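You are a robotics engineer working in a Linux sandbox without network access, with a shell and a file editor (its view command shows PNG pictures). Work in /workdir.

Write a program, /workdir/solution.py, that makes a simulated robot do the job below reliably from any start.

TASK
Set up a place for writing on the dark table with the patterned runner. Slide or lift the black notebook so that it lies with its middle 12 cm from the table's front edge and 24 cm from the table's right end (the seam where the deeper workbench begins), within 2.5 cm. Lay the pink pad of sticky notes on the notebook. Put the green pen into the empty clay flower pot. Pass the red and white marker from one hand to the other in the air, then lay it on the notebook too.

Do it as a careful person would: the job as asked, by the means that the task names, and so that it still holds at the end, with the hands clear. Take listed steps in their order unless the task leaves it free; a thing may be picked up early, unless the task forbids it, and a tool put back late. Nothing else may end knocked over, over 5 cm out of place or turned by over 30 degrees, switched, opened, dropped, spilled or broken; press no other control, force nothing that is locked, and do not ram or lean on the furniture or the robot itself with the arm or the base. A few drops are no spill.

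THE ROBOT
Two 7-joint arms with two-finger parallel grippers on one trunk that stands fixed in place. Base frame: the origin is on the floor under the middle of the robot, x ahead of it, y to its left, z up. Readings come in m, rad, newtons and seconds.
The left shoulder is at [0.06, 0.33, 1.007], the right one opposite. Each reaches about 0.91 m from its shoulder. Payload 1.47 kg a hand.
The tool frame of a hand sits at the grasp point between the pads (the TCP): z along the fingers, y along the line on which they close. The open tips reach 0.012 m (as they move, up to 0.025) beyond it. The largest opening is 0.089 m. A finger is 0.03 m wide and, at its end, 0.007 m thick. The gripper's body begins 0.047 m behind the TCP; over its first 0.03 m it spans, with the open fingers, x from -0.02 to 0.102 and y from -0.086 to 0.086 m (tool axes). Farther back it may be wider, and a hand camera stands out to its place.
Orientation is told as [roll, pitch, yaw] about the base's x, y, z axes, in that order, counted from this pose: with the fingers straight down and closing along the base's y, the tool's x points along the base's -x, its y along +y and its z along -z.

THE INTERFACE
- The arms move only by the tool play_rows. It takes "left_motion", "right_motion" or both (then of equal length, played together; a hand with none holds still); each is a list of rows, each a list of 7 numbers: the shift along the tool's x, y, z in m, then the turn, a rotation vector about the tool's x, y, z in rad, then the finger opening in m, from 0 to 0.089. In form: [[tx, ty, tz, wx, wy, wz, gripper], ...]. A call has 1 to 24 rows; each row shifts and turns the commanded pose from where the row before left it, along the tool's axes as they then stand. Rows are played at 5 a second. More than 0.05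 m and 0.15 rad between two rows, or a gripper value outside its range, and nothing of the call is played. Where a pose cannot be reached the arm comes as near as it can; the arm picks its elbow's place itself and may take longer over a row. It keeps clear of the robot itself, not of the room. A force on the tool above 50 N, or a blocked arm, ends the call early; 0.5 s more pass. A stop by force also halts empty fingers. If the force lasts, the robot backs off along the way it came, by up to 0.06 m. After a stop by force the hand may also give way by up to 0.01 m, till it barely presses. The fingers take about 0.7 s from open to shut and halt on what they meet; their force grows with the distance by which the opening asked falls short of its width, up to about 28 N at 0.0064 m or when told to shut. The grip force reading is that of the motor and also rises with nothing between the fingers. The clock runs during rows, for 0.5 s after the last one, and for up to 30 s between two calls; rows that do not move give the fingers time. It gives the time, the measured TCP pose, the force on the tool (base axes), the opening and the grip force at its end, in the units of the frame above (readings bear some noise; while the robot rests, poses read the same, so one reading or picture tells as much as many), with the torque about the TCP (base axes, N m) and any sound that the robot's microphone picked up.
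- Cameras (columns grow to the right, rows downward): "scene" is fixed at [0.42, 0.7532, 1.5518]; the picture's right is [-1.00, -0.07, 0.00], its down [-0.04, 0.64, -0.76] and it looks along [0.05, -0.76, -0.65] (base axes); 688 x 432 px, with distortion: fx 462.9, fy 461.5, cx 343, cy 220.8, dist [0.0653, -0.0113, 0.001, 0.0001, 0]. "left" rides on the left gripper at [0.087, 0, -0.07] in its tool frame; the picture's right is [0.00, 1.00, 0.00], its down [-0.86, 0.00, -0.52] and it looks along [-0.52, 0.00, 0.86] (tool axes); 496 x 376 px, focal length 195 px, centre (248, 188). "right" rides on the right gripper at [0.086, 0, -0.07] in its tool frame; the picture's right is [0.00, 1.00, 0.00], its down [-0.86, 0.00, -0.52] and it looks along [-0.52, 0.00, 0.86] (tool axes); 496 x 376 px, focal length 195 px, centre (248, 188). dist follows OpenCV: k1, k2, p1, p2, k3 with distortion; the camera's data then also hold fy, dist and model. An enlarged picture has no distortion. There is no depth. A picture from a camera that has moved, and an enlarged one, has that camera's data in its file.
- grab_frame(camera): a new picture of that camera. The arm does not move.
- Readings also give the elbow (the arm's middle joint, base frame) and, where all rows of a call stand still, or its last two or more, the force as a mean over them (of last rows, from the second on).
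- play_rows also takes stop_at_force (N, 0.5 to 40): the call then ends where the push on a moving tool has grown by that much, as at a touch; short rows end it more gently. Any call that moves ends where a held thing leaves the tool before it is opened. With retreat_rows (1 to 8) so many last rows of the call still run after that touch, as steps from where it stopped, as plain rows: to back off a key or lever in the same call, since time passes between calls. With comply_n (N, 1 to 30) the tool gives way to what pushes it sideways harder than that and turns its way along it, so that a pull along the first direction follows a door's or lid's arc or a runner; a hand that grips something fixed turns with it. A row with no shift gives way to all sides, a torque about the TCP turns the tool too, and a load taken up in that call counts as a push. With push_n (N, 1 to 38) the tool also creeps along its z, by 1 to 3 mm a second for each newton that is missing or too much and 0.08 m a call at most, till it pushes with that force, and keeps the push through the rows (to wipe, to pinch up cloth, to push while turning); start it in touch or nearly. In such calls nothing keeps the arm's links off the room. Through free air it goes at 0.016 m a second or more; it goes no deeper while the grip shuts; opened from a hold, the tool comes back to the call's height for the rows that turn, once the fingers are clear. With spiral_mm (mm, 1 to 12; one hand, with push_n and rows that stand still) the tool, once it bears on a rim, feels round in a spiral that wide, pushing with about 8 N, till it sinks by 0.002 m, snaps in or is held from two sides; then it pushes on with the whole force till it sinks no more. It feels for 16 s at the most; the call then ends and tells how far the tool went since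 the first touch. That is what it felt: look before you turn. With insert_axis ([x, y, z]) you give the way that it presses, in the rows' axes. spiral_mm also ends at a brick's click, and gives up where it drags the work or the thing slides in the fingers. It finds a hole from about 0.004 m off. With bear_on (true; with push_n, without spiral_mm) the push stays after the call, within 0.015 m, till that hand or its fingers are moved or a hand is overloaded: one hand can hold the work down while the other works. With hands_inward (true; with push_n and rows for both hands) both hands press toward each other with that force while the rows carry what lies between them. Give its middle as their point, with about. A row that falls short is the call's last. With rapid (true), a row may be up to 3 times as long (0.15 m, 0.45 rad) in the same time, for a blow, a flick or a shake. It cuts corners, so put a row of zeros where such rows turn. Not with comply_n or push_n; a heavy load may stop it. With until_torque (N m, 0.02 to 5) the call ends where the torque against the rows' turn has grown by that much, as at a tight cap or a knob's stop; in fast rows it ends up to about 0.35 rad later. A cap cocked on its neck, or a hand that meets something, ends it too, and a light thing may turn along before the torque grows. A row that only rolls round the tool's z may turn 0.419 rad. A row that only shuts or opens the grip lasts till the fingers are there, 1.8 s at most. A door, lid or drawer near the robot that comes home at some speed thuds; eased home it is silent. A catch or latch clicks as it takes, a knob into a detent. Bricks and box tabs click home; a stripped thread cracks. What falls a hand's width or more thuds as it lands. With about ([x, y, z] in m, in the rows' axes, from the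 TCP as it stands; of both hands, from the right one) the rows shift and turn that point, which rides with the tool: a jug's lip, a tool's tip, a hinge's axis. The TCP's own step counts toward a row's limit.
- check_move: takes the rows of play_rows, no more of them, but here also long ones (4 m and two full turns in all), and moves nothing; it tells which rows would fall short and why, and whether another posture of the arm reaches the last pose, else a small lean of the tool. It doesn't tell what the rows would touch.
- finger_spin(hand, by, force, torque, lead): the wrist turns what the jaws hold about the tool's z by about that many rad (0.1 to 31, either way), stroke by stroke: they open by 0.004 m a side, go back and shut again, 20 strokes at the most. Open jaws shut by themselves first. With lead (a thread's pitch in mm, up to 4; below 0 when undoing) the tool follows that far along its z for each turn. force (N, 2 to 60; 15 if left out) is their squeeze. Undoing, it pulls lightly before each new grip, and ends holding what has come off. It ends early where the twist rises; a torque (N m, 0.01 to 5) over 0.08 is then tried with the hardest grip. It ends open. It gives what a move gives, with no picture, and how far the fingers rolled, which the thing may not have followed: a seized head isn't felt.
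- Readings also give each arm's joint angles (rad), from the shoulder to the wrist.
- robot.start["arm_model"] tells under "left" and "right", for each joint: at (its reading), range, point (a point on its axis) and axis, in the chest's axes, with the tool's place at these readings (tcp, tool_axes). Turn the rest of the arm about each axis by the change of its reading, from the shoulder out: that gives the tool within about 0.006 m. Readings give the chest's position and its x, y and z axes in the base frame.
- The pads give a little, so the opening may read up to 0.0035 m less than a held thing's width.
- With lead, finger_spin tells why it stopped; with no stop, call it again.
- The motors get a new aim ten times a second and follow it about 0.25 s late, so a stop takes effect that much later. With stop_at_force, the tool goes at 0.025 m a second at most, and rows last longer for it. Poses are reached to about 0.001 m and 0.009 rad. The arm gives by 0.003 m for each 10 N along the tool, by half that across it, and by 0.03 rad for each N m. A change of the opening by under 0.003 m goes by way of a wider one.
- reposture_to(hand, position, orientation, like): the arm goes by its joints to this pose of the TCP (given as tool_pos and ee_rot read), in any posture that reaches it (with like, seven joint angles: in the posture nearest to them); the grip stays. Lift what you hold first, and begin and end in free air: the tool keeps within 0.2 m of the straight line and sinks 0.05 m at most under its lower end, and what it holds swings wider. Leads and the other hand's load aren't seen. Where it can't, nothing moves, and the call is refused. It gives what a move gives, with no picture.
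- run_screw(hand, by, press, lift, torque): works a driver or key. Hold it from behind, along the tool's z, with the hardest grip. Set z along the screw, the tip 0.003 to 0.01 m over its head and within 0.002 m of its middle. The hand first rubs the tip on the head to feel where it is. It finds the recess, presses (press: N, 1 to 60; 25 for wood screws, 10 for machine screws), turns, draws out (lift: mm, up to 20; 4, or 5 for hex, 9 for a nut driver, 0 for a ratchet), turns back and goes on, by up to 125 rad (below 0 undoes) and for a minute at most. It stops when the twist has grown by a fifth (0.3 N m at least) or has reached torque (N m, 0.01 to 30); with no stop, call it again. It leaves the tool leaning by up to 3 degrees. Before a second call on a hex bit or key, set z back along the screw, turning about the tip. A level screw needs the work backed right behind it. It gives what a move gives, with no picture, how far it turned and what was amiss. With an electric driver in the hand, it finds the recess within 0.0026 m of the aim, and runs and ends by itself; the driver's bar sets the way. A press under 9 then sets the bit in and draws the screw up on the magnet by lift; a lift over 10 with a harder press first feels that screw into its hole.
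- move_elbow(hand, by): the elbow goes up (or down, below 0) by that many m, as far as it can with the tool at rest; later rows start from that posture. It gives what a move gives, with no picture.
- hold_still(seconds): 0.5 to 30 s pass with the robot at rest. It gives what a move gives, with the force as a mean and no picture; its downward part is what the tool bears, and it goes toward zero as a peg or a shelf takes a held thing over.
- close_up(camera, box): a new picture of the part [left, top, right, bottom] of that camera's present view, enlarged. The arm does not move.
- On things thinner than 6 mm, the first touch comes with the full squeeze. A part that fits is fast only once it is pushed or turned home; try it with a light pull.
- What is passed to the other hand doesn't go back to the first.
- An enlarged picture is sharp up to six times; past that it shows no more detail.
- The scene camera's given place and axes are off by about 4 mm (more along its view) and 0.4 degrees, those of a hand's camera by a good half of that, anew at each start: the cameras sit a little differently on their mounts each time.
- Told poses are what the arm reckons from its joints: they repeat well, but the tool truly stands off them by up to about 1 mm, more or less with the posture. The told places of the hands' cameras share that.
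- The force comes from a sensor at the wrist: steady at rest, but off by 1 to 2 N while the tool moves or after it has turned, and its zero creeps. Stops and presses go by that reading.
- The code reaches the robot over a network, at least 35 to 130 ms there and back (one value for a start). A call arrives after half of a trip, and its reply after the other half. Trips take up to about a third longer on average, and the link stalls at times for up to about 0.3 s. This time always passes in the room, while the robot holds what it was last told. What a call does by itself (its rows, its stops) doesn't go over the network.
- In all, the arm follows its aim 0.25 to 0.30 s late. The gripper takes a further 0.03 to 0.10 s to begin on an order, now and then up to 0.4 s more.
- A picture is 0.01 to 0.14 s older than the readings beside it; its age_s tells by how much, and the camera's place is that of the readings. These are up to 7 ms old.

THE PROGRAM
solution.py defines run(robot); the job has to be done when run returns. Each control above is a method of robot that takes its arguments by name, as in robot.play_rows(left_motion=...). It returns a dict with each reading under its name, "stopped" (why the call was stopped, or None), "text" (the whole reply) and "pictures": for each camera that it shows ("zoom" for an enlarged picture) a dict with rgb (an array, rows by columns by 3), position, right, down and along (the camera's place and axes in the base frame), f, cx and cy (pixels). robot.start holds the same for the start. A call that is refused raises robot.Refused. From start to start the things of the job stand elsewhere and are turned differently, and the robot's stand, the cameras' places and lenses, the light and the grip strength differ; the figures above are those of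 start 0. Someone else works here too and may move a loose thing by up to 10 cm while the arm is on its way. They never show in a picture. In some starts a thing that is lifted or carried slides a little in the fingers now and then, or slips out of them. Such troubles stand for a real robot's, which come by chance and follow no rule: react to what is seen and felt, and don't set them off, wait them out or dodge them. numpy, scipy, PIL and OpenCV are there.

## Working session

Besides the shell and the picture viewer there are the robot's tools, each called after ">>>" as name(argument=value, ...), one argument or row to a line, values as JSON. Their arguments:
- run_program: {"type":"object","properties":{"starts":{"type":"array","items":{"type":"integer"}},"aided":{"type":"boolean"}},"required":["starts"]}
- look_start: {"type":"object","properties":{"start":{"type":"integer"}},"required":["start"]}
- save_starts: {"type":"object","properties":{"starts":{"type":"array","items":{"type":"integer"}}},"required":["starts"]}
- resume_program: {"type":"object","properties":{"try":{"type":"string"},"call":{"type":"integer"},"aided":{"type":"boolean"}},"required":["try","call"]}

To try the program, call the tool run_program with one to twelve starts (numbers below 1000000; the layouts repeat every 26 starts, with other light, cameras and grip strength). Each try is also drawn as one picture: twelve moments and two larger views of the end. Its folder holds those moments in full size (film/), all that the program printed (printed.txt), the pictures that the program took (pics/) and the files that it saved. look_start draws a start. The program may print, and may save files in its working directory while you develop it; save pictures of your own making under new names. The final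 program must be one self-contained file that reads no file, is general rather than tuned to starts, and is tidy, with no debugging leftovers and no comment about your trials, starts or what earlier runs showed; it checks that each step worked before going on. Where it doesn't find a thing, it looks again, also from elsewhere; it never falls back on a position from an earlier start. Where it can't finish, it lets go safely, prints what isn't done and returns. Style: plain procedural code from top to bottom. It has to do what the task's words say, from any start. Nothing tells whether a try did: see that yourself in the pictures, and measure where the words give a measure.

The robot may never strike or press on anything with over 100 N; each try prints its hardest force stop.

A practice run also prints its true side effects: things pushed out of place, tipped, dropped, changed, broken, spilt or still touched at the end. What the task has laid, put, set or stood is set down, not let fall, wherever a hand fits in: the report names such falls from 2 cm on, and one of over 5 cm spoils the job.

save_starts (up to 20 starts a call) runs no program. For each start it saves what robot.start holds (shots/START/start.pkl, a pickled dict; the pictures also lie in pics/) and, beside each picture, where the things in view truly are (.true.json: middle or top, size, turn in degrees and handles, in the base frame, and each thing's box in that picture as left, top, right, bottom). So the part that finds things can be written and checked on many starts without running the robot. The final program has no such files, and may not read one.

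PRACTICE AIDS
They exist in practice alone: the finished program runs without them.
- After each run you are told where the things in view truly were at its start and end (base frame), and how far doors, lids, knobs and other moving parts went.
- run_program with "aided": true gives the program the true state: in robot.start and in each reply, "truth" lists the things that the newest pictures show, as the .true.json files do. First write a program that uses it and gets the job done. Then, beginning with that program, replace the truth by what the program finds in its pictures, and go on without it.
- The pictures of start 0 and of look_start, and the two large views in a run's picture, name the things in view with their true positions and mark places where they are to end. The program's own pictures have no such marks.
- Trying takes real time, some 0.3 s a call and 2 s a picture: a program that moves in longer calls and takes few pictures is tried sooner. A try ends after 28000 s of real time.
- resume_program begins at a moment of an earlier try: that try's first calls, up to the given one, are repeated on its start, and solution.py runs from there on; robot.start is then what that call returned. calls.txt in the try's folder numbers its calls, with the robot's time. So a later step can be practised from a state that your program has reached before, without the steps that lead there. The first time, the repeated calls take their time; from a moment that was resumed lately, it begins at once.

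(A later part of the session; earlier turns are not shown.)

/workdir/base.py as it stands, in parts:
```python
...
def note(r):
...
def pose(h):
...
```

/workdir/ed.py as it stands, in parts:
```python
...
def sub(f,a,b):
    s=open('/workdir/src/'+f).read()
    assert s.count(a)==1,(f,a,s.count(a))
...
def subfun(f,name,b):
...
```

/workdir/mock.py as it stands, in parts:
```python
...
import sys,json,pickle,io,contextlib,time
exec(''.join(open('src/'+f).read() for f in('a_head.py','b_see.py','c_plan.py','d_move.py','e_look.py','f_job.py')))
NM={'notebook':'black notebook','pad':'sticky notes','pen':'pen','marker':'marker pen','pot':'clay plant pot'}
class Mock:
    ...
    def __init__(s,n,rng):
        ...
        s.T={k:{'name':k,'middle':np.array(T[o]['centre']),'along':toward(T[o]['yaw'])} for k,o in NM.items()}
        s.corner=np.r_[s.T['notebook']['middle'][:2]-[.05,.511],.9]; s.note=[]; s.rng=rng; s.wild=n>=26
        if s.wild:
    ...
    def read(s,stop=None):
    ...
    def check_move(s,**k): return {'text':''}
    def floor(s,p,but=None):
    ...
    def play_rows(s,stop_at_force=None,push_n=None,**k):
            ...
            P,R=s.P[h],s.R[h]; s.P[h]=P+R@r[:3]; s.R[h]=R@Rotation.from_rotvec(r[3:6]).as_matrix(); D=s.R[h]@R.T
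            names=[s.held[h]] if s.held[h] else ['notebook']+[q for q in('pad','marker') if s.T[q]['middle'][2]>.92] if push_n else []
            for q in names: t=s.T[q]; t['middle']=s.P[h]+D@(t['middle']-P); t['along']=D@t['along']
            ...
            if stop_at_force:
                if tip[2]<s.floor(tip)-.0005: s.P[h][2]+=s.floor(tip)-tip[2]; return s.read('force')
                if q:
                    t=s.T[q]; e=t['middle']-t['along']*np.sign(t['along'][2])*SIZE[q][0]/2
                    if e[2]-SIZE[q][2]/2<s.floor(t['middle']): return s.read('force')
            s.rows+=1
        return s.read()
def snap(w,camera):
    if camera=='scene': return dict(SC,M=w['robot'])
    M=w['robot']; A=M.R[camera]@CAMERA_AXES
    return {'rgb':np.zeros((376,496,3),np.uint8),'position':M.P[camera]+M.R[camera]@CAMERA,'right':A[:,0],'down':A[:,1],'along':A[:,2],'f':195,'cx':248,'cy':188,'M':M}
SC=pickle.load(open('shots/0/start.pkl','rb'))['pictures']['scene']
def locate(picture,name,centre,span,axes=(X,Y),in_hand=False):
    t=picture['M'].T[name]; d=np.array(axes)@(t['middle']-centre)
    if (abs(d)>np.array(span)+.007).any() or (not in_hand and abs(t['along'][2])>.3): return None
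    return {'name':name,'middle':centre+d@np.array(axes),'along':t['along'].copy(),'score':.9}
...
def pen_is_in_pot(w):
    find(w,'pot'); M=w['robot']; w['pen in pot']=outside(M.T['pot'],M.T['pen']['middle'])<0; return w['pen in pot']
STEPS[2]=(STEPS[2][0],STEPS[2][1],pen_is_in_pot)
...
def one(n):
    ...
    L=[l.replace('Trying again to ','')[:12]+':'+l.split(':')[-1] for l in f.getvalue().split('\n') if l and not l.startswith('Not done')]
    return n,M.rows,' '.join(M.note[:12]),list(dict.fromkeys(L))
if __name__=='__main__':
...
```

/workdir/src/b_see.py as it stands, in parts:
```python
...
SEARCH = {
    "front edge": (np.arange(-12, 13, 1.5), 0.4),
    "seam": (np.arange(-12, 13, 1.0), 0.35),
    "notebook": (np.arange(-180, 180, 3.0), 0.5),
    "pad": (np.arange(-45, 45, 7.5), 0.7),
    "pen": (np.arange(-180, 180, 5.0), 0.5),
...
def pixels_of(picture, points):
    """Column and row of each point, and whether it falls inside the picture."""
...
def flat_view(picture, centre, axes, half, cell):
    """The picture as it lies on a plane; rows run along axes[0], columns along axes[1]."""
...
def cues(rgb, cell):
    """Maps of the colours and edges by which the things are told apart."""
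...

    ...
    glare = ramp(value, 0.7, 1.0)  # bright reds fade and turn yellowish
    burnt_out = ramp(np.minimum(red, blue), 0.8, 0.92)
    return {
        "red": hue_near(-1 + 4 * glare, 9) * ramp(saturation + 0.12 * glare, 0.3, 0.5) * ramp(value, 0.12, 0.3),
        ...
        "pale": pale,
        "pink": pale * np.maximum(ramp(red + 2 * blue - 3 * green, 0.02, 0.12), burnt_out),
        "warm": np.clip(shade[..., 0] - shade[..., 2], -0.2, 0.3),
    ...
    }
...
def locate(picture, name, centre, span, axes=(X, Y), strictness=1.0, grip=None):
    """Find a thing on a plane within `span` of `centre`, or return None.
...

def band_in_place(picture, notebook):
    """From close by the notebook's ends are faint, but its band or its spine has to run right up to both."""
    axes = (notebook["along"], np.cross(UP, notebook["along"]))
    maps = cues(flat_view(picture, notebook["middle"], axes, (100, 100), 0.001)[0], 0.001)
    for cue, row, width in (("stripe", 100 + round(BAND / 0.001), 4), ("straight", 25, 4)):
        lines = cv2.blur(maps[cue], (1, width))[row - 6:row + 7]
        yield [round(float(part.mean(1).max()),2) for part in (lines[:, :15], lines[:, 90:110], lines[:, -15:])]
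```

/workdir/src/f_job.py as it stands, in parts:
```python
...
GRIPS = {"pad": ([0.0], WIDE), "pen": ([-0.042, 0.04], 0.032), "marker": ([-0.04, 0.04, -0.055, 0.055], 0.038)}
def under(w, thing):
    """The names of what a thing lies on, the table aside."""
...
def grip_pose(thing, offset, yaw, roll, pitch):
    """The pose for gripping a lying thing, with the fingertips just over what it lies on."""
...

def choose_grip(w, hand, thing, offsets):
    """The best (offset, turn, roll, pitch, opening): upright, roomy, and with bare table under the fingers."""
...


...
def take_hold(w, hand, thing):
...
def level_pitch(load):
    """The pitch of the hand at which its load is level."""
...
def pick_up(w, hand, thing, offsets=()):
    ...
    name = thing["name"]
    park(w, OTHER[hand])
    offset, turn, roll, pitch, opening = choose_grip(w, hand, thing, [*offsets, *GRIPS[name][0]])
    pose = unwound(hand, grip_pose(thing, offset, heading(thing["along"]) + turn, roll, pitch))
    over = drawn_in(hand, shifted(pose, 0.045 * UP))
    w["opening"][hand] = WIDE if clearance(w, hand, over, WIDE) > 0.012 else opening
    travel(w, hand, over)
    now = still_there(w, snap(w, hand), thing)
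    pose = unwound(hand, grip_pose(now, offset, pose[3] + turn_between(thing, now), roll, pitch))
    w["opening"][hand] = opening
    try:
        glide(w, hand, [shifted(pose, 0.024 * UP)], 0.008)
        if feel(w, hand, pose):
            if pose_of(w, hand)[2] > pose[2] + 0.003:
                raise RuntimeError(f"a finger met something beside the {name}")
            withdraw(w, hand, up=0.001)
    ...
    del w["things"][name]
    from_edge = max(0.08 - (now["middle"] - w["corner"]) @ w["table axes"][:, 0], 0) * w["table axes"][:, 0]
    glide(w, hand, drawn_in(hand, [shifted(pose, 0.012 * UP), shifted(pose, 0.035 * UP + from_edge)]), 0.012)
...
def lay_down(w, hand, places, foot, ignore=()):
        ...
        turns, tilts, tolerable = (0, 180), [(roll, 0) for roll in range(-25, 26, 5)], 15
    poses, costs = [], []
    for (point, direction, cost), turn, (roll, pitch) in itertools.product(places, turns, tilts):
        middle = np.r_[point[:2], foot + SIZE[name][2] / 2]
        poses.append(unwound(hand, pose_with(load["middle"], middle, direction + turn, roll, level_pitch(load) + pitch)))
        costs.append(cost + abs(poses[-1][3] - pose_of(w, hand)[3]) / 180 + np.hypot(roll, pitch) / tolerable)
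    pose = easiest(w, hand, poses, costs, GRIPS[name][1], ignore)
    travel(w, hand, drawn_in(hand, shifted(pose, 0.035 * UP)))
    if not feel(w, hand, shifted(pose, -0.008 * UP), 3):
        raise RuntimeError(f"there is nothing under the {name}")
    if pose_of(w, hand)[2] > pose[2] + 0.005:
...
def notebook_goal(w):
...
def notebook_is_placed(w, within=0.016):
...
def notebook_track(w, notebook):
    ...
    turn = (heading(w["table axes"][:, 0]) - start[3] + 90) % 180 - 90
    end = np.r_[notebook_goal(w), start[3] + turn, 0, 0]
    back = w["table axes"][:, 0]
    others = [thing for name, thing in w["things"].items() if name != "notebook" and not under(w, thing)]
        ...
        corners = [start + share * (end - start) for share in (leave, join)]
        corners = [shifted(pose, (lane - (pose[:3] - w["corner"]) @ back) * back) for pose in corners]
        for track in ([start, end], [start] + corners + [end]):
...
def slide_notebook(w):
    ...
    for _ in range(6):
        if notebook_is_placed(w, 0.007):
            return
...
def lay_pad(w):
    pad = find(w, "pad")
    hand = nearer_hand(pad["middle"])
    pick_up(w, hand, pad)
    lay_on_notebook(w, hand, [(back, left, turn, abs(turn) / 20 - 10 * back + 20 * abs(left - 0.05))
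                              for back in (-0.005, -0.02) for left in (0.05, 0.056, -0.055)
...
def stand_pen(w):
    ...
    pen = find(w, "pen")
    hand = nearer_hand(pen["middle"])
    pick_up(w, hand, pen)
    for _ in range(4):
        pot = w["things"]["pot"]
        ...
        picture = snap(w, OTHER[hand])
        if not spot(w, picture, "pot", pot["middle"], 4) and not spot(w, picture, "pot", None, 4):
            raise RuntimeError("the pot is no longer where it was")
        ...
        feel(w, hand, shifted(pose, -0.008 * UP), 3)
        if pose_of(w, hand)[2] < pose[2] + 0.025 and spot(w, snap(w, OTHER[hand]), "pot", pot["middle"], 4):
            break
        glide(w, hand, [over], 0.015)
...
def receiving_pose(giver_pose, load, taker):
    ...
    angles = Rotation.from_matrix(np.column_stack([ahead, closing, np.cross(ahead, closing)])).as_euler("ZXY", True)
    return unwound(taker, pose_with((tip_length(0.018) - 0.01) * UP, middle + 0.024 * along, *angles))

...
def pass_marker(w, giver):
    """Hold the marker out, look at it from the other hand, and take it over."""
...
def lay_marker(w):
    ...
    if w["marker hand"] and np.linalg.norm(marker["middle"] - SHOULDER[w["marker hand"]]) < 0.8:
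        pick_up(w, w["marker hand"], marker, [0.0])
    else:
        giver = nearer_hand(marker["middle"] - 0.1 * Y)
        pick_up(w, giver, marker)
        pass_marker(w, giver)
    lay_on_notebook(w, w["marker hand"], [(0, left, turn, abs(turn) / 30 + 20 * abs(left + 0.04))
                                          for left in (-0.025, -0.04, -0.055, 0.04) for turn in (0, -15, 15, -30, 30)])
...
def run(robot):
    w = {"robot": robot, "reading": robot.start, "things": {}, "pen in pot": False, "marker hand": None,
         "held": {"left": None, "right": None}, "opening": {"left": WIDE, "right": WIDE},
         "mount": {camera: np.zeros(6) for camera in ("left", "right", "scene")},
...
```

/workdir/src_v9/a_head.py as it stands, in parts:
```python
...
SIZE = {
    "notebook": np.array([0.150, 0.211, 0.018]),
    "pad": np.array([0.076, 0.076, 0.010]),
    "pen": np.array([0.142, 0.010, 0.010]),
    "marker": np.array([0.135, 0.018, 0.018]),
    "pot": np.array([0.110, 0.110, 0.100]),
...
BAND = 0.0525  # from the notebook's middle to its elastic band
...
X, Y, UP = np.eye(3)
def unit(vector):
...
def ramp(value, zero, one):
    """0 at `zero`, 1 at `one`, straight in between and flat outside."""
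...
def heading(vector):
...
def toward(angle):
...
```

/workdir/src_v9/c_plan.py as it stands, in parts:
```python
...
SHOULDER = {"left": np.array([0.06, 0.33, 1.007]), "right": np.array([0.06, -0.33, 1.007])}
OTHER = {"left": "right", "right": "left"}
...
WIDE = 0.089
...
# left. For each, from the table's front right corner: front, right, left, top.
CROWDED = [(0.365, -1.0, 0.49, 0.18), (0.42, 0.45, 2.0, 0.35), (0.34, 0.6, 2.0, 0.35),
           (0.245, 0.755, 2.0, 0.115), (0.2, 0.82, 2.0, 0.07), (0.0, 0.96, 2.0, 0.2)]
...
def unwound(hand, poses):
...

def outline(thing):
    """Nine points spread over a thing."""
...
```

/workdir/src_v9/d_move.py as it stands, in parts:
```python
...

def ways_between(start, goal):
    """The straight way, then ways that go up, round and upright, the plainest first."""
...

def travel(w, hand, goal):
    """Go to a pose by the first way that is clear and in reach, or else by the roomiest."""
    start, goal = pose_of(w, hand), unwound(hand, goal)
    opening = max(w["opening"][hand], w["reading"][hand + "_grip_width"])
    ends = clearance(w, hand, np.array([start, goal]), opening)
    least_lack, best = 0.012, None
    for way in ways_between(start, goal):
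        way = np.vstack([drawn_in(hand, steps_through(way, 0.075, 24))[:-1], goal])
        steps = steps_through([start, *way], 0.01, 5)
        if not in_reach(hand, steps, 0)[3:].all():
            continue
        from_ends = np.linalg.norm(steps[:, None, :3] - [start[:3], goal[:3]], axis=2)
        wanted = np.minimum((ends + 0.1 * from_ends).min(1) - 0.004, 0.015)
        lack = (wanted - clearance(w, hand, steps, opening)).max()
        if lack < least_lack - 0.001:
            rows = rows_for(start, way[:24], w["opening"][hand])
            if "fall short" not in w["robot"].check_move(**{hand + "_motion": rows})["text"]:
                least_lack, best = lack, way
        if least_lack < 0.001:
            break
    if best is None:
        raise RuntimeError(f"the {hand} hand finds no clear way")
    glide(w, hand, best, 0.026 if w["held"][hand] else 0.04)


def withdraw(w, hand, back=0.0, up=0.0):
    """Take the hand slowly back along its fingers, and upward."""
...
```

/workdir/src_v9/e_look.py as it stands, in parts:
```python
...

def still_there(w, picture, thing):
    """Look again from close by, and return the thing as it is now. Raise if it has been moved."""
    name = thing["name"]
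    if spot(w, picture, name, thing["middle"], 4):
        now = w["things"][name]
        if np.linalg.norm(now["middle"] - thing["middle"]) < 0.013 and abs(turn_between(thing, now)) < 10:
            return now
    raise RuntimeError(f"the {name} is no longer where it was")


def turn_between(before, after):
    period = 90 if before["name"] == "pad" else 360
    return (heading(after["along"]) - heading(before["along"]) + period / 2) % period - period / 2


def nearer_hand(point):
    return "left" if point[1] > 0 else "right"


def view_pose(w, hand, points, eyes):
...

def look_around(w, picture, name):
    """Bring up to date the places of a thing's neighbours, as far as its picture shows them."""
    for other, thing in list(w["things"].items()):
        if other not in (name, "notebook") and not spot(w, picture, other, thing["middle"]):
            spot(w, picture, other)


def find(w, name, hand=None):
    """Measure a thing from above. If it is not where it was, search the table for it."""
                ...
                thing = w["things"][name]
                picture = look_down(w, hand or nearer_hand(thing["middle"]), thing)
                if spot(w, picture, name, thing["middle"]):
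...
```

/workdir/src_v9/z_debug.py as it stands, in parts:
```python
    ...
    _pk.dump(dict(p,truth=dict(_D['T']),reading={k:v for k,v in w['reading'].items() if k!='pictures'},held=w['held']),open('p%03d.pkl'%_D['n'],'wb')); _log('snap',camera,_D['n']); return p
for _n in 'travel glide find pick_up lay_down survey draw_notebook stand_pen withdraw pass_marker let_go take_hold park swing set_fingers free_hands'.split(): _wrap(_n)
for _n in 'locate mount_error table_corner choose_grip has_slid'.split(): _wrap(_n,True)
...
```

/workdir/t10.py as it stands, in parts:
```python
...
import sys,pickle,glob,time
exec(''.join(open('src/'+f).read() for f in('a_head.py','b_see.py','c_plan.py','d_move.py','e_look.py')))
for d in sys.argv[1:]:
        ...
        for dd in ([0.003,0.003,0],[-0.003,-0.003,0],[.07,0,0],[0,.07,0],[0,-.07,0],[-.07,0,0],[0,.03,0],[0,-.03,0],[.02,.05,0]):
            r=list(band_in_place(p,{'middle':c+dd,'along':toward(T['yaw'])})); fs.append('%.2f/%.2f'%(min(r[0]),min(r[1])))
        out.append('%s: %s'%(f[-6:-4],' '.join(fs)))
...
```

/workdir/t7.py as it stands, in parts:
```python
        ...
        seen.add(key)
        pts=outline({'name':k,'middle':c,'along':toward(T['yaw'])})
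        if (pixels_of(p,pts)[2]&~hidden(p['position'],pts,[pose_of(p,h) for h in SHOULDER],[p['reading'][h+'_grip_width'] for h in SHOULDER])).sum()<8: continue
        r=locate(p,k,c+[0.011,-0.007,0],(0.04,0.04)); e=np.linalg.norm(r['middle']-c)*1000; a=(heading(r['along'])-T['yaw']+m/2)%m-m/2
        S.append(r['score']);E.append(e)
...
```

View /tmp/a.png

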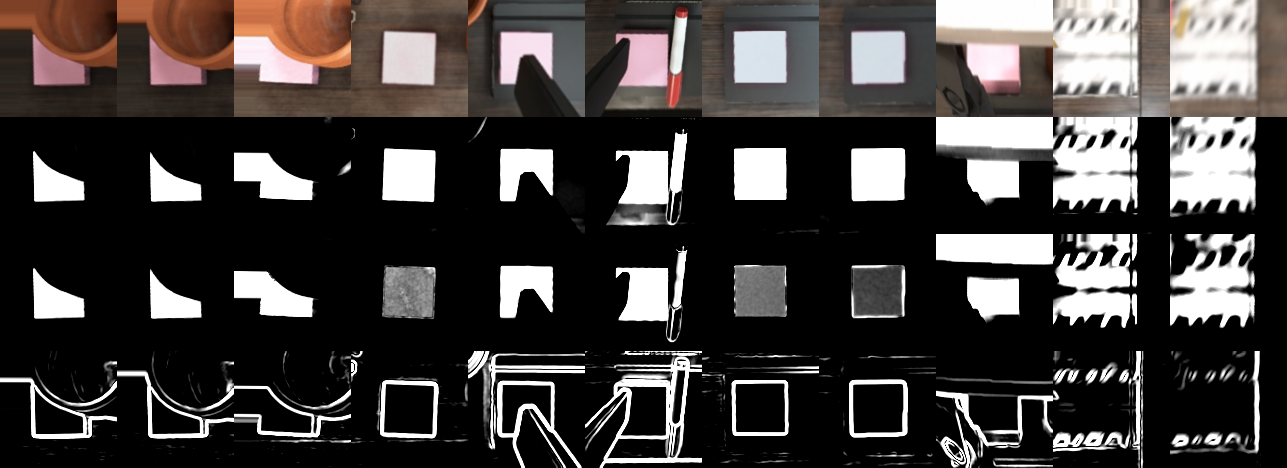

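```bash
cd /workdir; cat > /tmp/e3.py <<'E'
import sys; sys.path.insert(0,'/workdir')
from ed import *
subfun('b_see.py','band_in_place','''
def band_in_place(picture, notebook):
    """From close by the notebook's ends are faint, but its elastic band has to run right up to both."""
    axes = (notebook["along"], np.cross(UP, notebook["along"]))
    rgb, inside = flat_view(picture, notebook["middle"] + BAND * axes[0], axes, (20, 100), 0.001)
    stripes = cv2.blur(cues(rgb, 0.001)["stripe"] * inside, (1, 4))[14:27]
    return all(stripes[:, first:first + 15].mean(1).max() > 0.5 for first in (0, 93, 186))
''')
sub('b_see.py','''    burnt_out = ramp(np.minimum(red, blue), 0.8, 0.92)
''','')
sub('b_see.py','''pale * np.maximum(ramp(red + 2 * blue - 3 * green, 0.02, 0.12), burnt_out),''','''pale * (0.55 + 0.45 * ramp(red + 2 * blue - 3 * green, 0.02, 0.12)),  # glare can turn it white''')
sub('b_see.py','"pad": (np.arange(-45, 45, 7.5), 0.7)','"pad": (np.arange(-45, 45, 7.5), 0.58)')

subfun('e_look.py','hidden','''
def points_in_view(w, picture, thing):
    """How many of a thing's nine points are in the picture and not behind a hand."""
    points, eye = outline(thing), picture["position"]
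    lengths = np.linalg.norm(points - eye, axis=1)
    shown = pixels_of(picture, points)[2]
    for hand in SHOULDER:
        balls = hand_balls(w["reading"][hand + "_grip_width"])
        middles = placed(pose_of(w, hand), balls[:, :3]) - eye
        ahead = middles @ ((points - eye).T / lengths)
        beside = np.sum(middles ** 2, 1)[:, None] - ahead ** 2
        shown &= ~((ahead > 0.03) & (ahead < lengths) & (beside < balls[:, 3:] ** 2)).any(0)
    return shown.sum()
''')
subfun('e_look.py','spot','''
def spot(w, picture, name, near=None, partly=False):
    """Look for a thing on the table or the notebook, near a place or all over, and note it.

    It has to be in plain view, unless it is expected to be `partly` hidden.
    """
    centre = w["corner"] + w["table axes"] @ [0.2, 0.4, 0] if near is None else near
    span = (0.22, 0.52) if near is None else (0.04, 0.04)
    notebook = w["things"].get("notebook") if name in ("pad", "pen", "marker") else None
    feet = [w["corner"][2]]
    if notebook and (near is None or outside(notebook, near) < 0.04):
        feet.append(w["corner"][2] + SIZE["notebook"][2])
    strictness, least_points = (0.8, 4) if partly else (1.0, 8)
    found = []
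    for foot in feet:
        thing = locate(picture, name, np.r_[centre[:2], foot + LEVEL[name]], span, strictness=strictness)
        if not thing or (len(feet) > 1 and (outside(notebook, thing["middle"]) < 0) != (foot == feet[1])):
            continue
        if points_in_view(w, picture, thing) >= least_points and on_table(w, outline(thing))[0].min() < RUNNER:
            found.append(dict(thing, foot=foot, picture=picture))
    if found:
        w["things"][name] = max(found, key=lambda thing: thing["score"])
    return bool(found)
''')
subfun('e_look.py','still_there','''
def still_there(w, picture, thing):
    """Look again from close by, and return the thing as it is now. Raise if it seems to have been moved.

    If it seemed so before, yet a new look from above found it in the same place, that look is believed.
    """
    name = thing["name"]
    if name == "notebook":
        if band_in_place(picture, thing):
            return thing
    elif spot(w, picture, name, thing["middle"], partly=True):
        now = w["things"][name]
        if np.linalg.norm(now["middle"] - thing["middle"]) < 0.013 and abs(turn_between(thing, now)) < 10:
            return now
    if name in w["doubted"] and np.linalg.norm(w["doubted"].pop(name) - thing["middle"]) < 0.004:
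        return thing
    w["doubted"][name] = thing["middle"]
    raise RuntimeError(f"the {name} seems to have been moved")
''')
subfun('e_look.py','look_around','''
def look_around(w, picture, name):
    """Bring up to date the places of a thing's neighbours, as far as its picture shows them."""
    for other, thing in list(w["things"].items()):
        if other not in (name, "notebook") and points_in_view(w, picture, thing) >= 4:
            if not spot(w, picture, other, thing["middle"]):
                spot(w, picture, other)
''')

sub('c_plan.py','''CROWDED = [(0.365,''','''RUNNER = 0.365
CROWDED = [(RUNNER,''')
sub('c_plan.py','''def outline(thing):''','''def on_table(w, points):
    """How far points lie behind the table's front edge, left of its right end and above its top."""
    return np.moveaxis((points - w["corner"]) @ w["table axes"], -1, 0)


def outline(thing):''')
subfun('c_plan.py','clearance','''
def room_at(w, points, ignore=()):
    """How far each point is from the things on the table."""
    back, left, height = on_table(w, points)
    gaps = [np.max([front - back, start - left, left - end, height - top], 0) for front, start, end, top in CROWDED]
    for name, thing in w["things"].items():
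        if name in ignore:
            continue
        beside = outside(thing, points)
        if name != "pot":
            gaps.append(np.maximum(beside, points[..., 2] - thing["foot"] - SIZE[name][2]))
            continue
        above = height - SIZE[name][2]
        beside = beside + 0.003 - 0.15 * np.minimum(above, 0)
        gaps.append(np.hypot(beside, np.maximum(above, 0)) - 0.004)
        if w["pen in pot"]:
            gaps.append(np.maximum(beside - 0.018, abs(above - 0.025) - 0.025))
    return np.min(gaps, axis=0)


def clearance(w, hand, poses, opening, ignore=()):
    """The least gap round the hand and what it holds; only fingertips and load may touch the table.

    A held thing gets room to sag, and the drop at the table's front edge counts as in its way.
    """
    balls = hand_balls(opening)
    load = w["held"][hand]
    points, radii = placed(poses, balls[:, :3]), balls[:, 3]
    if load and load["name"] not in ignore:
        carried = placed(poses, outline(load))
        sagged = carried - 0.4 * np.linalg.norm((carried - poses[..., None, :3])[..., :2], axis=-1)[..., None] * UP
        points, radii = np.concatenate([points, carried, sagged], axis=-2), np.r_[radii, np.full(18, 0.004)]
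    gaps = [room_at(w, points, ignore), np.where(radii < 0.01, 1, on_table(w, points)[2])]
    if "hand" not in ignore:
        others = hand_balls(w["opening"][OTHER[hand]])
        for middle, radius in zip(placed(pose_of(w, OTHER[hand]), others[:, :3]), others[:, 3]):
            gaps.append(np.linalg.norm(points - middle, axis=-1) - radius - 0.015)
    gap = (np.min(gaps, axis=0) - radii).min(-1)
    if load:
        back, _, height = on_table(w, placed(poses, load["middle"][None])[..., 0, :])
        gap = np.minimum(gap, back - 0.02 - 0.3 * height)
    return gap
''')
subfun('d_move.py','ways_between','''
def ways_between(w, start, goal):
    """The straight way, then ways that go round, along the front edge, up and upright, the plainest first."""
    yield [start, goal]
    for aside, rise in itertools.product((0, 0.15, -0.15), (0, 0.04, 0.08, 0.13, 0.19)):
        height = max(start[2], goal[2]) + rise
        first, last = ends = np.array([shifted(pose, (height - pose[2]) * UP) for pose in (start, goal)])
        pulls = [np.full(2, pull) for pull in (0, 0.06, 0.14)]
        if aside == rise == 0:
            pulls += [on_table(w, ends[:, :3])[0] - lane for lane in (0.09, 0.07, 0.05)]
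        for pull, tilt in itertools.product(pulls, (1, 0)):
            between = [shifted(pose, aside * Y - by * X) * [1, 1, 1, 1, tilt, tilt] for pose, by in zip(ends, pull)]
            yield [start, first, *between, last, goal]
            yield [start, first, np.mean(between, axis=0), goal]
''')
subfun('d_move.py','travel','''
def travel(w, hand, goal):
    """Go to a pose by the first way that is in reach, roomy and, with a load, low; or else by the least bad."""
    start, goal = pose_of(w, hand), unwound(hand, goal)
    opening = max(w["opening"][hand], w["reading"][hand + "_grip_width"])
    ends = clearance(w, hand, np.array([start, goal]), opening)
    least_fault, best = np.inf, None
    for way in ways_between(w, start, goal):
        fault = 0.06 * (way[1][2] - max(start[2], goal[2])) if w["held"][hand] and len(way) > 2 else 0
        if fault > least_fault - 0.001:
            continue
        way = np.vstack([drawn_in(hand, steps_through(way, 0.075, 24))[:-1], goal])
        steps = steps_through([start, *way], 0.01, 5)
        if not in_reach(hand, steps, 0)[3:].all():
            continue
        from_ends = np.linalg.norm(steps[:, None, :3] - [start[:3], goal[:3]], axis=2)
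        wanted = np.minimum((ends + 0.1 * from_ends).min(1) - 0.004, 0.015)
        lack = max((wanted - clearance(w, hand, steps, opening)).max(), 0)
        if lack < 0.011 and lack + fault < least_fault - 0.001:
            rows = rows_for(start, way[:24], w["opening"][hand])
            if "fall short" not in w["robot"].check_move(**{hand + "_motion": rows})["text"]:
                least_fault, best = lack + fault, way
    if best is None:
        raise RuntimeError(f"the {hand} hand finds no clear way")
    glide(w, hand, best, 0.026 if w["held"][hand] else 0.04)
''')
sub('f_job.py','''        if not spot(w, picture, "pot", pot["middle"], 4) and not spot(w, picture, "pot", None, 4):''','''        if not spot(w, picture, "pot", pot["middle"], partly=True) and not spot(w, picture, "pot"):''')
sub('f_job.py','''        if pose_of(w, hand)[2] < pose[2] + 0.025 and spot(w, snap(w, OTHER[hand]), "pot", pot["middle"], 4):
''','''        is_down = pose_of(w, hand)[2] < pose[2] + 0.025
        if is_down and spot(w, snap(w, OTHER[hand]), "pot", pot["middle"], partly=True):
''')
sub('f_job.py','''        feel(w, hand, shifted(pose, -0.008 * UP), 3)
        is_down''','''        feel(w, hand, shifted(pose, -0.012 * UP), 3)
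        is_down''')
sub('f_job.py','''"things": {}, "pen in pot": False, "marker hand": None,
''','''"things": {}, "doubted": {},
         "pen in pot": False, "marker hand": None,
''')
sub('f_job.py','''max(0.08 - (now["middle"] - w["corner"]) @ w["table axes"][:, 0], 0)''','''max(0.08 - on_table(w, now["middle"])[0], 0)''')
sub('f_job.py','''(lane - (pose[:3] - w["corner"]) @ back) * back''','''(lane - on_table(w, pose[:3])[0]) * back''')
sub('f_job.py','''    end = np.r_[notebook_goal(w), start[3] + turn, 0, 0]
''','''    give = 0.006 * unit(notebook_goal(w) - notebook["middle"])  # of arm and fingers, before it starts to slide
    end = np.r_[notebook_goal(w) + give, start[3] + turn, 0, 0]
''')
sub('f_job.py','notebook_is_placed(w, 0.007)','notebook_is_placed(w, 0.009)')
sub('f_job.py','tip_length(0.018) - 0.01)','tip_length(0.018) - 0.008)')
sub('f_job.py','''    poses, costs = [], []
    for (point, direction, cost), turn, (roll, pitch) in itertools.product(places, turns, tilts):
        middle = np.r_[point[:2], foot + SIZE[name][2] / 2]
        poses.append(unwound(hand, pose_with(load["middle"], middle, direction + turn, roll, level_pitch(load) + pitch)))
''','''    level = np.clip(level_pitch(load), -35, 35)
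    poses, costs = [], []
    for (point, direction, cost), turn, (roll, pitch) in itertools.product(places, turns, tilts):
        middle = np.r_[point[:2], foot + SIZE[name][2] / 2]
        poses.append(unwound(hand, pose_with(load["middle"], middle, direction + turn, roll, level + pitch)))
''')
E
python3 /tmp/e3.py; ./build.sh; export OMP_NUM_THREADS=1 OPENBLAS_NUM_THREADS=1; sed -i "s/r=list(band_in_place(p,{'middle':c+dd,'along':toward(T\['yaw'\])})); fs.append('%.2f\/%.2f'%(min(r\[0\]),min(r\[1\])))/fs.append('%d'%band_in_place(p,{'middle':c+dd,'along':toward(T['yaw'])}))/" t10.py; python3 t10.py runs/009*
cat > t14.py <<'E'
# false hits of the whole-table search
import sys,pickle,glob,time
from multiprocessing import Pool
exec(''.join(open('src/'+f).read() for f in('a_head.py','b_see.py','c_plan.py','d_move.py','e_look.py')))
N={'notebook':'black notebook','pad':'sticky notes','pen':'pen','marker':'marker pen','pot':'clay plant pot'}
for k in SEARCH: SEARCH[k]=(SEARCH[k][0],0.05)
def one(d):
    F=sorted(glob.glob(d+'/p[0-9]*.pkl')); seen=set(); worst={}
    c=np.r_[np.array(pickle.load(open(F[7],'rb'))['truth']['black notebook']['centre'][:2])-[.05,.511],.9]
    for f in F:
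        p=pickle.load(open(f,'rb')); key=tuple(np.round(p['position']/.04))
        if key in seen or p['position'][2]<1.15: continue
        seen.add(key)
        for k in sys.argv[1].split(','):
            w={'reading':p['reading'],'corner':c,'table axes':np.eye(3),'things':{}}
            if N[k] in p['truth'] and spot(w,p,k):
                t=w['things'][k]
                if np.linalg.norm((t['middle']-p['truth'][N[k]]['centre'])[:2])>.06 and p['truth'][N[k]]['centre'][2]<.96: worst.setdefault(k,[]).append((round(t['score'],2),f[-6:-4],np.round(t['middle']-c,2)[:2].tolist()))
    return d,{k:max(v) for k,v in worst.items()}
with Pool(2) as P:
    for r in P.imap(one,sys.argv[2:]): print(*r,flush=True)
E
time python3 t14.py pad,pen,marker,pot runs/00[7-9]*;  python3 t7.py pad runs/008_start[26] | cut -c1-170
```

```text
1394 solution.py
runs/009_start13
  18: 1 1 0 0 0 0 0 0 0
  20: 1 1 0 0 0 0 0 0 0
runs/009_start18
  18: 0 0 0 0 0 0 0 0 0
  20: 0 0 0 0 0 0 0 0 0
runs/009_start2
  10: 1 1 0 0 0 0 0 0 0
  12: 1 1 0 0 0 0 0 0 0
runs/009_start24
  10: 1 1 0 0 0 0 0 0 0
  12: 1 1 0 0 0 0 0 0 0
runs/009_start4
  10: 1 1 0 0 0 0 0 0 0
  12: 1 1 0 0 0 0 0 0 0
runs/009_start7
  10: 1 0 0 0 0 0 0 0 0
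  12: 1 1 0 0 0 0 0 0 0
runs/007_start0 {'pen': (0.29, '01', [0.17, 0.42]), 'pad': (0.5, '32', [0.25, 0.91]), 'pot': (0.41, '45', [-0.03, 0.17])}
runs/008_start1 {'pad': (0.33, '01', [0.41, 0.1]), 'pen': (0.34, '04', [0.13, 0.65]), 'pot': (0.2, '02', [0.24, 0.34]), 'marker': (0.22, '31', [0.09, 0.26])}
runs/008_start2 {'pen': (0.28, '02', [0.17, 0.42]), 'pad': (0.44, '04', [0.41, 0.48]), 'marker': (0.37, '05', [0.34, 0.92])}
runs/008_start3 {'pen': (0.28, '01', [0.17, 0.42]), 'marker': (0.33, '05', [0.33, 0.9]), 'pad': (0.34, '13', [-0.03, 0.01]), 'pot': (0.26, '23', [-0.02, 0.53])}
runs/008_start4 {'pen': (0.28, '01', [0.17, 0.42]), 'pad': (0.37, '80', [0.06, 0.86]), 'marker': (0.43, '05', [0.31, 0.82]), 'pot': (0.28, '30', [-0.03, 0.81])}
runs/008_start5 {'pen': (0.28, '02', [0.17, 0.42]), 'pad': (0.47, '28', [0.26, 0.92]), 'marker': (0.36, '05', [0.34, 0.89]), 'pot': (0.21, '09', [-0.03, 0.69])}
runs/008_start6 {'pen': (0.28, '02', [0.0, -0.05]), 'pot': (0.21, '02', [0.24, 0.34]), 'pad': (0.29, '17', [-0.03, -0.0]), 'marker': (0.28, '06', [0.38, 0.22])}
runs/009_start13 {'pad': (0.5, '19', [0.41, 0.48]), 'pen': (0.38, '33', [0.42, 0.24]), 'pot': (0.44, '21', [-0.02, 0.47]), 'marker': (0.31, '41', [0.3, 0.89])}
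runs/009_start18 {'pen': (0.28, '01', [0.17, 0.41]), 'pot': (0.38, '17', [-0.03, 0.7]), 'pad': (0.39, '09', [0.4, 0.32]), 'marker': (0.43, '08', [0.4, 0.05])}
runs/009_start2 {'pen': (0.28, '02', [0.17, 0.41]), 'pad': (0.45, '04', [0.41, 0.48]), 'marker': (0.36, '05', [0.34, 0.92])}
runs/009_start24 {'pen': (0.28, '01', [0.18, 0.43]), 'pad': (0.44, '27', [0.28, 0.92]), 'marker': (0.27, '27', [0.3, 0.89]), 'pot': (0.25, '09', [-0.02, 0.69])}
runs/009_start4 {'pen': (0.28, '01', [0.17, 0.43]), 'pad': (0.34, '11', [-0.03, 0.01]), 'marker': (0.43, '05', [0.31, 0.82])}
runs/009_start7 {'pen': (0.29, '02', [0.18, 0.41]), 'marker': (0.28, '06', [0.29, 0.88]), 'pad': (0.23, '13', [-0.03, 0.01])}
real	1m29.509s
user	2m37.441s
sys	0m11.345s
Traceback (most recent call last):
  File "/workdir/t7.py", line 19, in <module>
    if (pixels_of(p,pts)[2]&~hidden(p['position'],pts,[pose_of(p,h) for h in SHOULDER],[p['reading'][h+'_grip_width'] for h in SHOULDER])).sum()<8: continue
                             ^^^^^^
NameError: name 'hidden' is not defined
```

```bash
cd /workdir; cat > /tmp/e4.py <<'E'
import sys; sys.path.insert(0,'/workdir')
from ed import *
sub('e_look.py','''        if points_in_view(w, picture, thing) >= least_points and on_table(w, outline(thing))[0].min() < RUNNER:
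''','''        back = on_table(w, outline(thing))[0]
        if back.mean() > -0.005 and back.min() < RUNNER and points_in_view(w, picture, thing) >= least_points:
''')
subfun('f_job.py','choose_grip','''
def choose_grip(w, hands, thing, offsets):
    """The best (hand, opening, offset, turn, roll, pitch): upright, roomy and over bare table. Or None."""
    name = thing["name"]
    rgb, _ = flat_view(thing["picture"], np.r_[thing["middle"][:2], thing["foot"]], (X, Y), (130, 130), 0.001)
    busy = cues(rgb, 0.001)["busy"]
    turns = range(0, 360, 90 if name == "pad" else 180)
    rolls = {"pad": (-3, 0, 3), "pen": range(-12, 13, 4), "marker": range(-21, 22, 3)}[name]
    grips = list(itertools.product(offsets, turns, rolls, range(-42, 43, 7)))
    poses = [grip_pose(thing, offset, heading(thing["along"]) + turn, *tilt) for offset, turn, *tilt in grips]
    # The longer end is handier later on if it points away from the hand's camera.
    costs = np.array([(roll / (2 if name == "pad" else 9)) ** 2 + (pitch / 20) ** 2 + 0.3 * offsets.index(offset) ** 2
                      + (offset * toward(turn)[0] > 0) for offset, turn, roll, pitch in grips])
    for hand, opening in itertools.product(hands, (GRIPS[name][1], SIZE[name][1] + 0.008)):
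        landing = np.array([(x, side * (opening / 2 + y), tip_length(opening)) for side in (-1, 1)
                            for x in np.linspace(-0.018, 0.018, 13) for y in (0.002, 0.005, 0.008, 0.011)])
        cells = np.round((placed(np.array(poses), landing) - thing["middle"]) / 0.001).astype(int) + 130
        clutter = busy[cells[..., 0], cells[..., 1]].mean(1)
        order = ranked(w, hand, poses, costs + 4 * clutter, opening, (name, "hand") + under(w, thing))
        if len(order):
            return hand, opening, *grips[order[0]]
    return None


def drag(w, hand, thing, poses, spread, force):
    """Press the fingertips on a thing and draw it through the poses."""
    park(w, OTHER[hand])
    w["opening"][hand] = spread
    travel(w, hand, drawn_in(hand, shifted(poses[0], 0.035 * UP)))
    try:
        if not feel(w, hand, shifted(poses[0], -0.008 * UP), 3):
            raise RuntimeError(f"the fingers did not meet the {thing['name']}")
        still_there(w, snap(w, hand), thing)
        w["reading"] = w["robot"].play_rows(**{hand + "_motion": [[0.0] * 6 + [spread]] * 2}, push_n=force)
        poses[:, 2] = pose_of(w, hand)[2]
        glide(w, hand, poses[1:], 0.012, push_n=force)
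    finally:
        withdraw(w, hand, up=0.05)


def draw_clear(w, hands, thing):
    """Draw a thing that cannot be gripped where it lies a little way toward the most room."""
    name = thing["name"]
    ignore = (name, "hand") + under(w, thing)
    top = np.r_[thing["middle"][:2], thing["foot"] + SIZE[name][2]]
    tracks = np.array([top + np.outer(np.linspace(0, 0.05, 11), toward(angle)) for angle in range(0, 360, 20)])
    from_drop = -outside(w["things"]["notebook"], tracks) if under(w, thing) else on_table(w, tracks)[0] - 0.03
    rooms = np.minimum(room_at(w, tracks[..., None, :] + outline(thing) - top, ignore).min(-1), from_drop)
    turns = list(itertools.product(range(0, 360, 20), (-24, -12, 0, 12, 24), (-30, -15, 0, 15, 30)))
    for number, hand in itertools.product(np.argsort(-rooms.sum(1))[:6], hands):
        poses = unwound(hand, [pose_with(tip_length(0.004) * UP, top, *turn) for turn in turns])
        for pose in poses[ranked(w, hand, poses, np.hypot(*poses[:, 4:].T) / 10, 0.004, ignore)]:
            way = np.array([shifted(pose, point - top) for point in tracks[number]])
            if in_reach(hand, way).all() and clearance(w, hand, way, 0.004, ignore).min() > 0:
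                drag(w, hand, thing, way, 0.004, 6)
                return
''')
subfun('f_job.py','pick_up','''
def pick_up(w, hands, thing, offsets=()):
    """With the first of the hands that can, grip a thing after a look from just over it, and lift it a little."""
    name = thing["name"]
    grip = choose_grip(w, hands, thing, [*offsets, *GRIPS[name][0]])
    if not grip:
        draw_clear(w, hands, thing)
        raise RuntimeError(f"the {name} could not be gripped where it lay")
    hand, opening, offset, turn, roll, pitch = grip
    park(w, OTHER[hand])
    pose = unwound(hand, grip_pose(thing, offset, heading(thing["along"]) + turn, roll, pitch))
    over = drawn_in(hand, shifted(pose, 0.045 * UP))
    w["opening"][hand] = WIDE if clearance(w, hand, over, WIDE) > 0.012 else opening
    travel(w, hand, over)
    now = still_there(w, snap(w, hand), thing)
    pose = unwound(hand, grip_pose(now, offset, pose[3] + turn_between(thing, now), roll, pitch))
    w["opening"][hand] = opening
    try:
        glide(w, hand, [shifted(pose, 0.024 * UP)], 0.008)
        if feel(w, hand, pose):
            if pose_of(w, hand)[2] > pose[2] + 0.003:
                raise RuntimeError(f"a finger met something beside the {name}")
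            withdraw(w, hand, up=0.001)
        take_hold(w, hand, now)
    except RuntimeError:
        set_fingers(w, hand, opening)
        glide(w, hand, [over])
        raise
    del w["things"][name]
    from_edge = max(0.08 - on_table(w, now["middle"])[0], 0) * w["table axes"][:, 0]
    lifted = [shifted(pose, 0.035 * UP + share * from_edge) for share in (1, 0.7, 0.4, 0)]
    lifted = max(lifted, key=lambda end: min(clearance(w, hand, end, opening, (name,)), 0.01))
    glide(w, hand, drawn_in(hand, [shifted(pose, 0.012 * UP), lifted]), 0.012)
    return hand
''')
sub('f_job.py','''    park(w, OTHER[hand])
    w["opening"][hand] = spread
    travel(w, hand, drawn_in(hand, shifted(poses[0], 0.035 * UP)))
    try:
        if not feel(w, hand, shifted(poses[0], -0.008 * UP), 3):
            raise RuntimeError("the fingers did not meet the notebook")
        still_there(w, snap(w, hand), notebook)
        w["reading"] = w["robot"].play_rows(**{hand + "_motion": [[0.0] * 6 + [spread]] * 2}, push_n=12)
        poses[:, 2] = pose_of(w, hand)[2]
        glide(w, hand, poses[1:], 0.012, push_n=12)
        w["things"]["notebook"] = dict(notebook, middle=track[len(poses) - 1][:3])
    finally:
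        withdraw(w, hand, up=0.05)
''','''    drag(w, hand, notebook, poses, spread, 12)
    w["things"]["notebook"] = dict(notebook, middle=track[len(poses) - 1][:3])
''')
subfun('e_look.py','nearer_hand','''
def hands_near(point):
    """Both hands, the nearer first."""
    return ("left", "right") if point[1] > 0 else ("right", "left")
''')
sub('e_look.py','nearer_hand(thing["middle"])','hands_near(thing["middle"])[0]')
sub('f_job.py','''    hand = nearer_hand(pad["middle"])
    pick_up(w, hand, pad)
''','''    hand = pick_up(w, hands_near(pad["middle"]), pad)
''')
sub('f_job.py','''    hand = nearer_hand(pen["middle"])
    pick_up(w, hand, pen)
''','''    hand = pick_up(w, hands_near(pen["middle"]), pen)
''')
sub('f_job.py','''        pick_up(w, w["marker hand"], marker, [0.0])
    else:
        giver = nearer_hand(marker["middle"] - 0.1 * Y)
        pick_up(w, giver, marker)
        pass_marker(w, giver)
''','''        pick_up(w, [w["marker hand"]], marker, [0.0])
    else:
        pass_marker(w, pick_up(w, hands_near(marker["middle"] - 0.1 * Y), marker))
''')
sub('z_debug.py',"draw_notebook stand_pen","draw_notebook draw_clear stand_pen")
s=open('/workdir/mock.py').read()
s=s.replace("""['notebook']+[q for q in('pad','marker') if s.T[q]['middle'][2]>.92] if push_n else []""","""s.touched if push_n else []""")
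s=s.replace("""                if tip[2]<s.floor(tip)-.0005: s.P[h][2]+=s.floor(tip)-tip[2]; return s.read('force')
""","""                for u in('pad','pen','marker'):
                    if not q and s.g[h]<.005 and outside(s.T[u],tip)<0 and tip[2]<s.T[u]['middle'][2]+SIZE[u][2]/2: s.touched=[u]; s.note.append('drag'); return s.read('force')
                if tip[2]<s.floor(tip)-.0005: s.touched=['notebook']+[q for q in('pad','marker','pen') if .92<s.T[q]['middle'][2]<.94]; s.P[h][2]+=s.floor(tip)-tip[2]; return s.read('force')
""")
s=s.replace("""            s.rows+=1
""","""            s.rows+=1
            if q and s.slips and list(s.held.values()).count(q)==1 and s.rng.random()<.012:
                t=s.T[q]; hgt=t['middle'][2]-.9
                for k in range(300):
                    u=dict(t,middle=t['middle']+s.rng.normal(0,.003+.15*hgt+k*2e-4,3),along=toward(heading(t['along'])+s.rng.normal(0,5+200*hgt)))
                    o=outline(u); P=np.vstack([np.linspace(o[i],o[j],12) for i,j in((0,2),(2,8),(8,6),(6,0))])
                    if all(outside(s.T[v],P).min()>(-.015 if v=='pot' else 0) for v in('pot','pad','marker') if v!=q): break
                u['middle'][2]=(.918 if outside(s.T['notebook'],u['middle'])<0 else .9)+SIZE[q][2]/2
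                s.T[q]=u; s.held[h]=None; s.g[h]=r[6]; s.slips-=1; s.note.append('slip%.2f@%.2f,%.2f'%(hgt,*(u['middle']-s.corner)[:2])); return s.read('held thing left')
""")
s=s.replace("s.wild=n>=26","s.wild=n>=26; s.slips=2*(n>=1000)")
s=s.replace("def locate(picture,name,centre,span,axes=(X,Y),in_hand=False):\n    t=picture['M'].T[name]; d=np.array(axes)@(t['middle']-centre)\n    if (abs(d)","def locate(picture,name,centre,span,axes=(X,Y),strictness=1,grip=None):\n    t=picture['M'].T[name]; d=np.array(axes)@(t['middle']-centre); in_hand=grip is not None\n    if (abs(d+np.array(axes)@t['along']*(grip or 0))")
s=s.replace("outside(M.T['pot'],M.T['pen']['middle'])<0;","M.T['pen']['middle'][2]>.94;")
s=s.replace("""    return n,M.rows,""","""    if n>=1000 and 'Stopping' not in f.getvalue(): L=[l for l in L if 'is not in the' not in l]
    return n,M.rows,""")
open('/workdir/mock.py','w').write(s)
s=open('/workdir/t7.py').read()
a=s.index("        pts=outline"); b=s.index("        r=locate")
s=s[:a]+"        if points_in_view(p,p,{'name':k,'middle':c,'along':toward(T['yaw'])})<8: continue\n"+s[b:]
open('/workdir/t7.py','w').write(s)
E
python3 /tmp/e4.py; ./build.sh; export OMP_NUM_THREADS=1 OPENBLAS_NUM_THREADS=1; sed -i "s/^            s.rows+=1$/            s.rows+=1\n            if q=='pad': s.top=max(getattr(s,'top',0),s.T[q]['middle'][2]-.9)/; s/return n,M.rows,/return n,'%d\/%.2f'%(M.rows,getattr(M,'top',0)),/" mock.py; time python3 mock.py 'range(26)' v | cut -c1-200
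```

```text
1422 solution.py
0 687/0.06 +lpad(271,0,-13) -lpad(270,0,-13) +lpen(40,0,0) -lpen(120,0,68) +rmar(65,0,-6) +lmar(180,49,0) -rmar(179,-50,-6) -lmar(195,19,0) slide the no: the notebook seems to have been moved
1 681/0.06 +lpad(262,0,-6) -lpad(270,0,-7) +lpen(119,0,0) -lpen(120,0,68) +rmar(52,0,0) +lmar(179,49,0) -rmar(180,-50,0) -lmar(180,0,0) slide the no: the notebook seems to have been moved
2 626/0.06 +lpad(268,0,-7) -lpad(269,0,-7) +lpen(345,-3,0) -lpen(120,0,68) +rmar(264,0,13) +lmar(179,49,0) -rmar(179,-50,13) -lmar(194,20,0) slide the no: the notebook seems to have been moved
3 604/0.05 +lpad(258,0,0) -lpad(269,0,0) +lpen(239,0,7) -lpen(119,0,71) +rmar(80,0,0) +lmar(194,50,0) -rmar(194,-50,0) -lmar(194,24,0) slide the no: the notebook seems to have been moved
4 715/0.06 +lpad(260,0,0) -lpad(270,0,0) +lpen(288,0,7) -lpen(120,0,72) +rmar(54,0,0) +lmar(179,49,0) -rmar(180,-50,0) -lmar(180,19,0) slide the no: the notebook seems to have been moved
5 715/0.05 +lpad(275,0,-7) -lpad(269,0,-7) +lpen(199,0,0) -lpen(180,0,0) +lpen(180,0,0) -lpen(120,0,68) +rmar(64,0,0) +lmar(180,49,0) -rmar(179,-50,0) -lmar(194,19,0) slide the no: the notebook seems 
6 650/0.06 +lpad(180,0,0) -lpad(180,0,0) +lpen(96,0,0) -lpen(119,0,68) +rmar(88,-8,0) +lmar(179,49,0) -rmar(179,-50,0) -lmar(180,0,0) slide the no: the notebook seems to have been moved
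7 696/0.06 +lpad(60,0,0) -lpad(89,0,0) +lpen(91,0,0) -lpen(89,0,0) +lpen(89,0,0) -lpen(119,0,68) +rmar(34,0,0) +lmar(180,49,0) -rmar(180,-49,0) -lmar(179,15,0) slide the no: the notebook seems to have
8 769/0.06 +lpad(261,0,0) -lpad(270,0,0) +lpen(124,0,0) -lpen(180,0,0) +lpen(179,0,0) -lpen(119,0,68) +rmar(355,0,0) +lmar(179,49,0) -rmar(180,-49,0) -lmar(180,0,0) slide the no: the notebook seems to
9 664/0.06 +lpad(261,0,-7) -lpad(270,0,-6) +lpen(71,0,0) -lpen(120,0,68) +rmar(250,0,0) +lmar(180,49,0) -rmar(179,-50,0) -lmar(180,0,0) slide the no: the notebook seems to have been moved
10 745/0.06 +lpad(258,0,0) -lpad(270,0,0) +lpen(123,0,0) -lpen(119,0,68) +rmar(171,0,0) +lmar(194,49,0) -rmar(195,-50,0) -lmar(195,20,0) slide the no: the notebook seems to have been moved
11 624/0.06 +lpad(69,0,0) -lpad(90,0,0) +lpen(139,0,-6) -lpen(110,0,59) +rmar(30,0,6) +lmar(180,49,0) -rmar(180,-50,7) -lmar(180,14,0) slide the no: the notebook seems to have been moved
12 682/0.06 +lpad(166,0,6) -lpad(180,0,6) +lpen(300,0,0) -lpen(120,0,68) +rmar(167,0,0) +lmar(179,49,0) -rmar(180,-50,0) -lmar(15,-20,0) slide the no: the notebook seems to have been moved
13 790/0.06 +lpad(270,0,-14) -lpad(270,0,-14) +lpen(223,0,6) -lpen(180,0,6) +lpen(180,0,0) -lpen(119,0,68) +rmar(205,0,6) +lmar(194,50,0) -rmar(194,-50,6) -lmar(15,-19,0) slide the no: the notebook se
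14 823/0.06 +lpad(180,0,0) -lpad(180,0,0) +lpen(282,0,0) -lpen(270,0,0) +lpen(270,0,0) -lpen(119,0,68) +rmar(360,9,-27) +lmar(164,49,0) -rmar(164,-49,-28) -lmar(180,14,0) slide the no: the notebook se
15 733/0.06 +lpad(85,0,0) -lpad(89,0,0) +lpen(162,0,7) -lpen(180,0,7) +lpen(179,0,0) -lpen(119,0,68) +rmar(127,-5,14) +lmar(179,49,0) -rmar(180,-50,14) -lmar(179,19,0) slide the no: the notebook seems
16 592/0.06 +lpad(160,0,0) -lpad(180,0,0) +lpen(187,0,0) -lpen(289,0,-68) +rmar(245,3,0) +lmar(179,49,0) -rmar(179,-50,0) -lmar(180,14,0) slide the no: the notebook seems to have been moved
17 601/0.06 +lpad(180,0,0) -lpad(179,0,0) +lpen(85,0,-6) -lpen(119,0,64) +rmar(27,0,7) +lmar(179,49,0) -rmar(180,-50,7) -lmar(179,14,0) slide the no: the notebook seems to have been moved
18 820/0.06 +lpad(270,0,-6) -lpad(270,0,-6) +lpen(332,0,0) -lpen(120,0,68) +rmar(352,-3,-20) +lmar(179,50,0) -rmar(179,-49,-21) -lmar(180,15,0) slide the no: the notebook seems to have been moved
19 817/0.06 +lpad(270,0,0) -lpad(270,4,0) +lpen(176,0,0) -lpen(119,0,68) +rmar(79,-2,-6) +lmar(180,50,0) -rmar(179,-50,-7) -lmar(180,19,0) slide the no: the notebook seems to have been moved
20 610/0.06 +lpad(98,0,0) -lpad(90,0,0) +lpen(86,0,0) -lpen(109,0,67) +rmar(51,0,-7) +lmar(180,50,0) -rmar(179,-50,-7) -lmar(180,19,0) slide the no: the notebook seems to have been moved
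21 675/0.06 +lpad(180,0,6) -lpad(180,0,6) +lpen(40,0,0) -lpen(120,0,68) +rmar(101,-5,-14) +lmar(180,49,0) -rmar(180,-50,-14) -lmar(195,20,0) slide the no: the notebook seems to have been moved
22 613/0.06 +lpad(90,0,0) -lpad(90,0,0) +lpen(10,4,0) -lpen(110,0,68) +rmar(52,0,0) +lmar(180,49,0) -rmar(179,-50,0) -lmar(180,14,0) slide the no: the notebook seems to have been moved
23 660/0.06 +lpad(113,0,0) -lpad(90,0,0) +lpen(152,0,0) -lpen(119,0,68) +rmar(282,5,0) +lmar(179,49,0) -rmar(180,-49,0) -lmar(180,14,0) slide the no: the notebook seems to have been moved
24 834/0.06 +lpad(270,0,-6) -lpad(270,0,-6) +lpen(252,0,7) -lpen(119,0,72) +rmar(79,-12,-6) +lmar(180,49,0) -rmar(179,-50,-7) -lmar(195,19,0) slide the no: the notebook seems to have been moved
25 613/0.06 +lpad(86,0,0) -lpad(90,0,0) +lpen(244,0,6) -lpen(119,0,71) +rmar(299,2,-7) +lmar(180,49,0) -rmar(180,-49,-6) -lmar(180,0,0) slide the no: the notebook seems to have been moved
real	0m42.382s
user	1m21.619s
sys	0m0.195s
```

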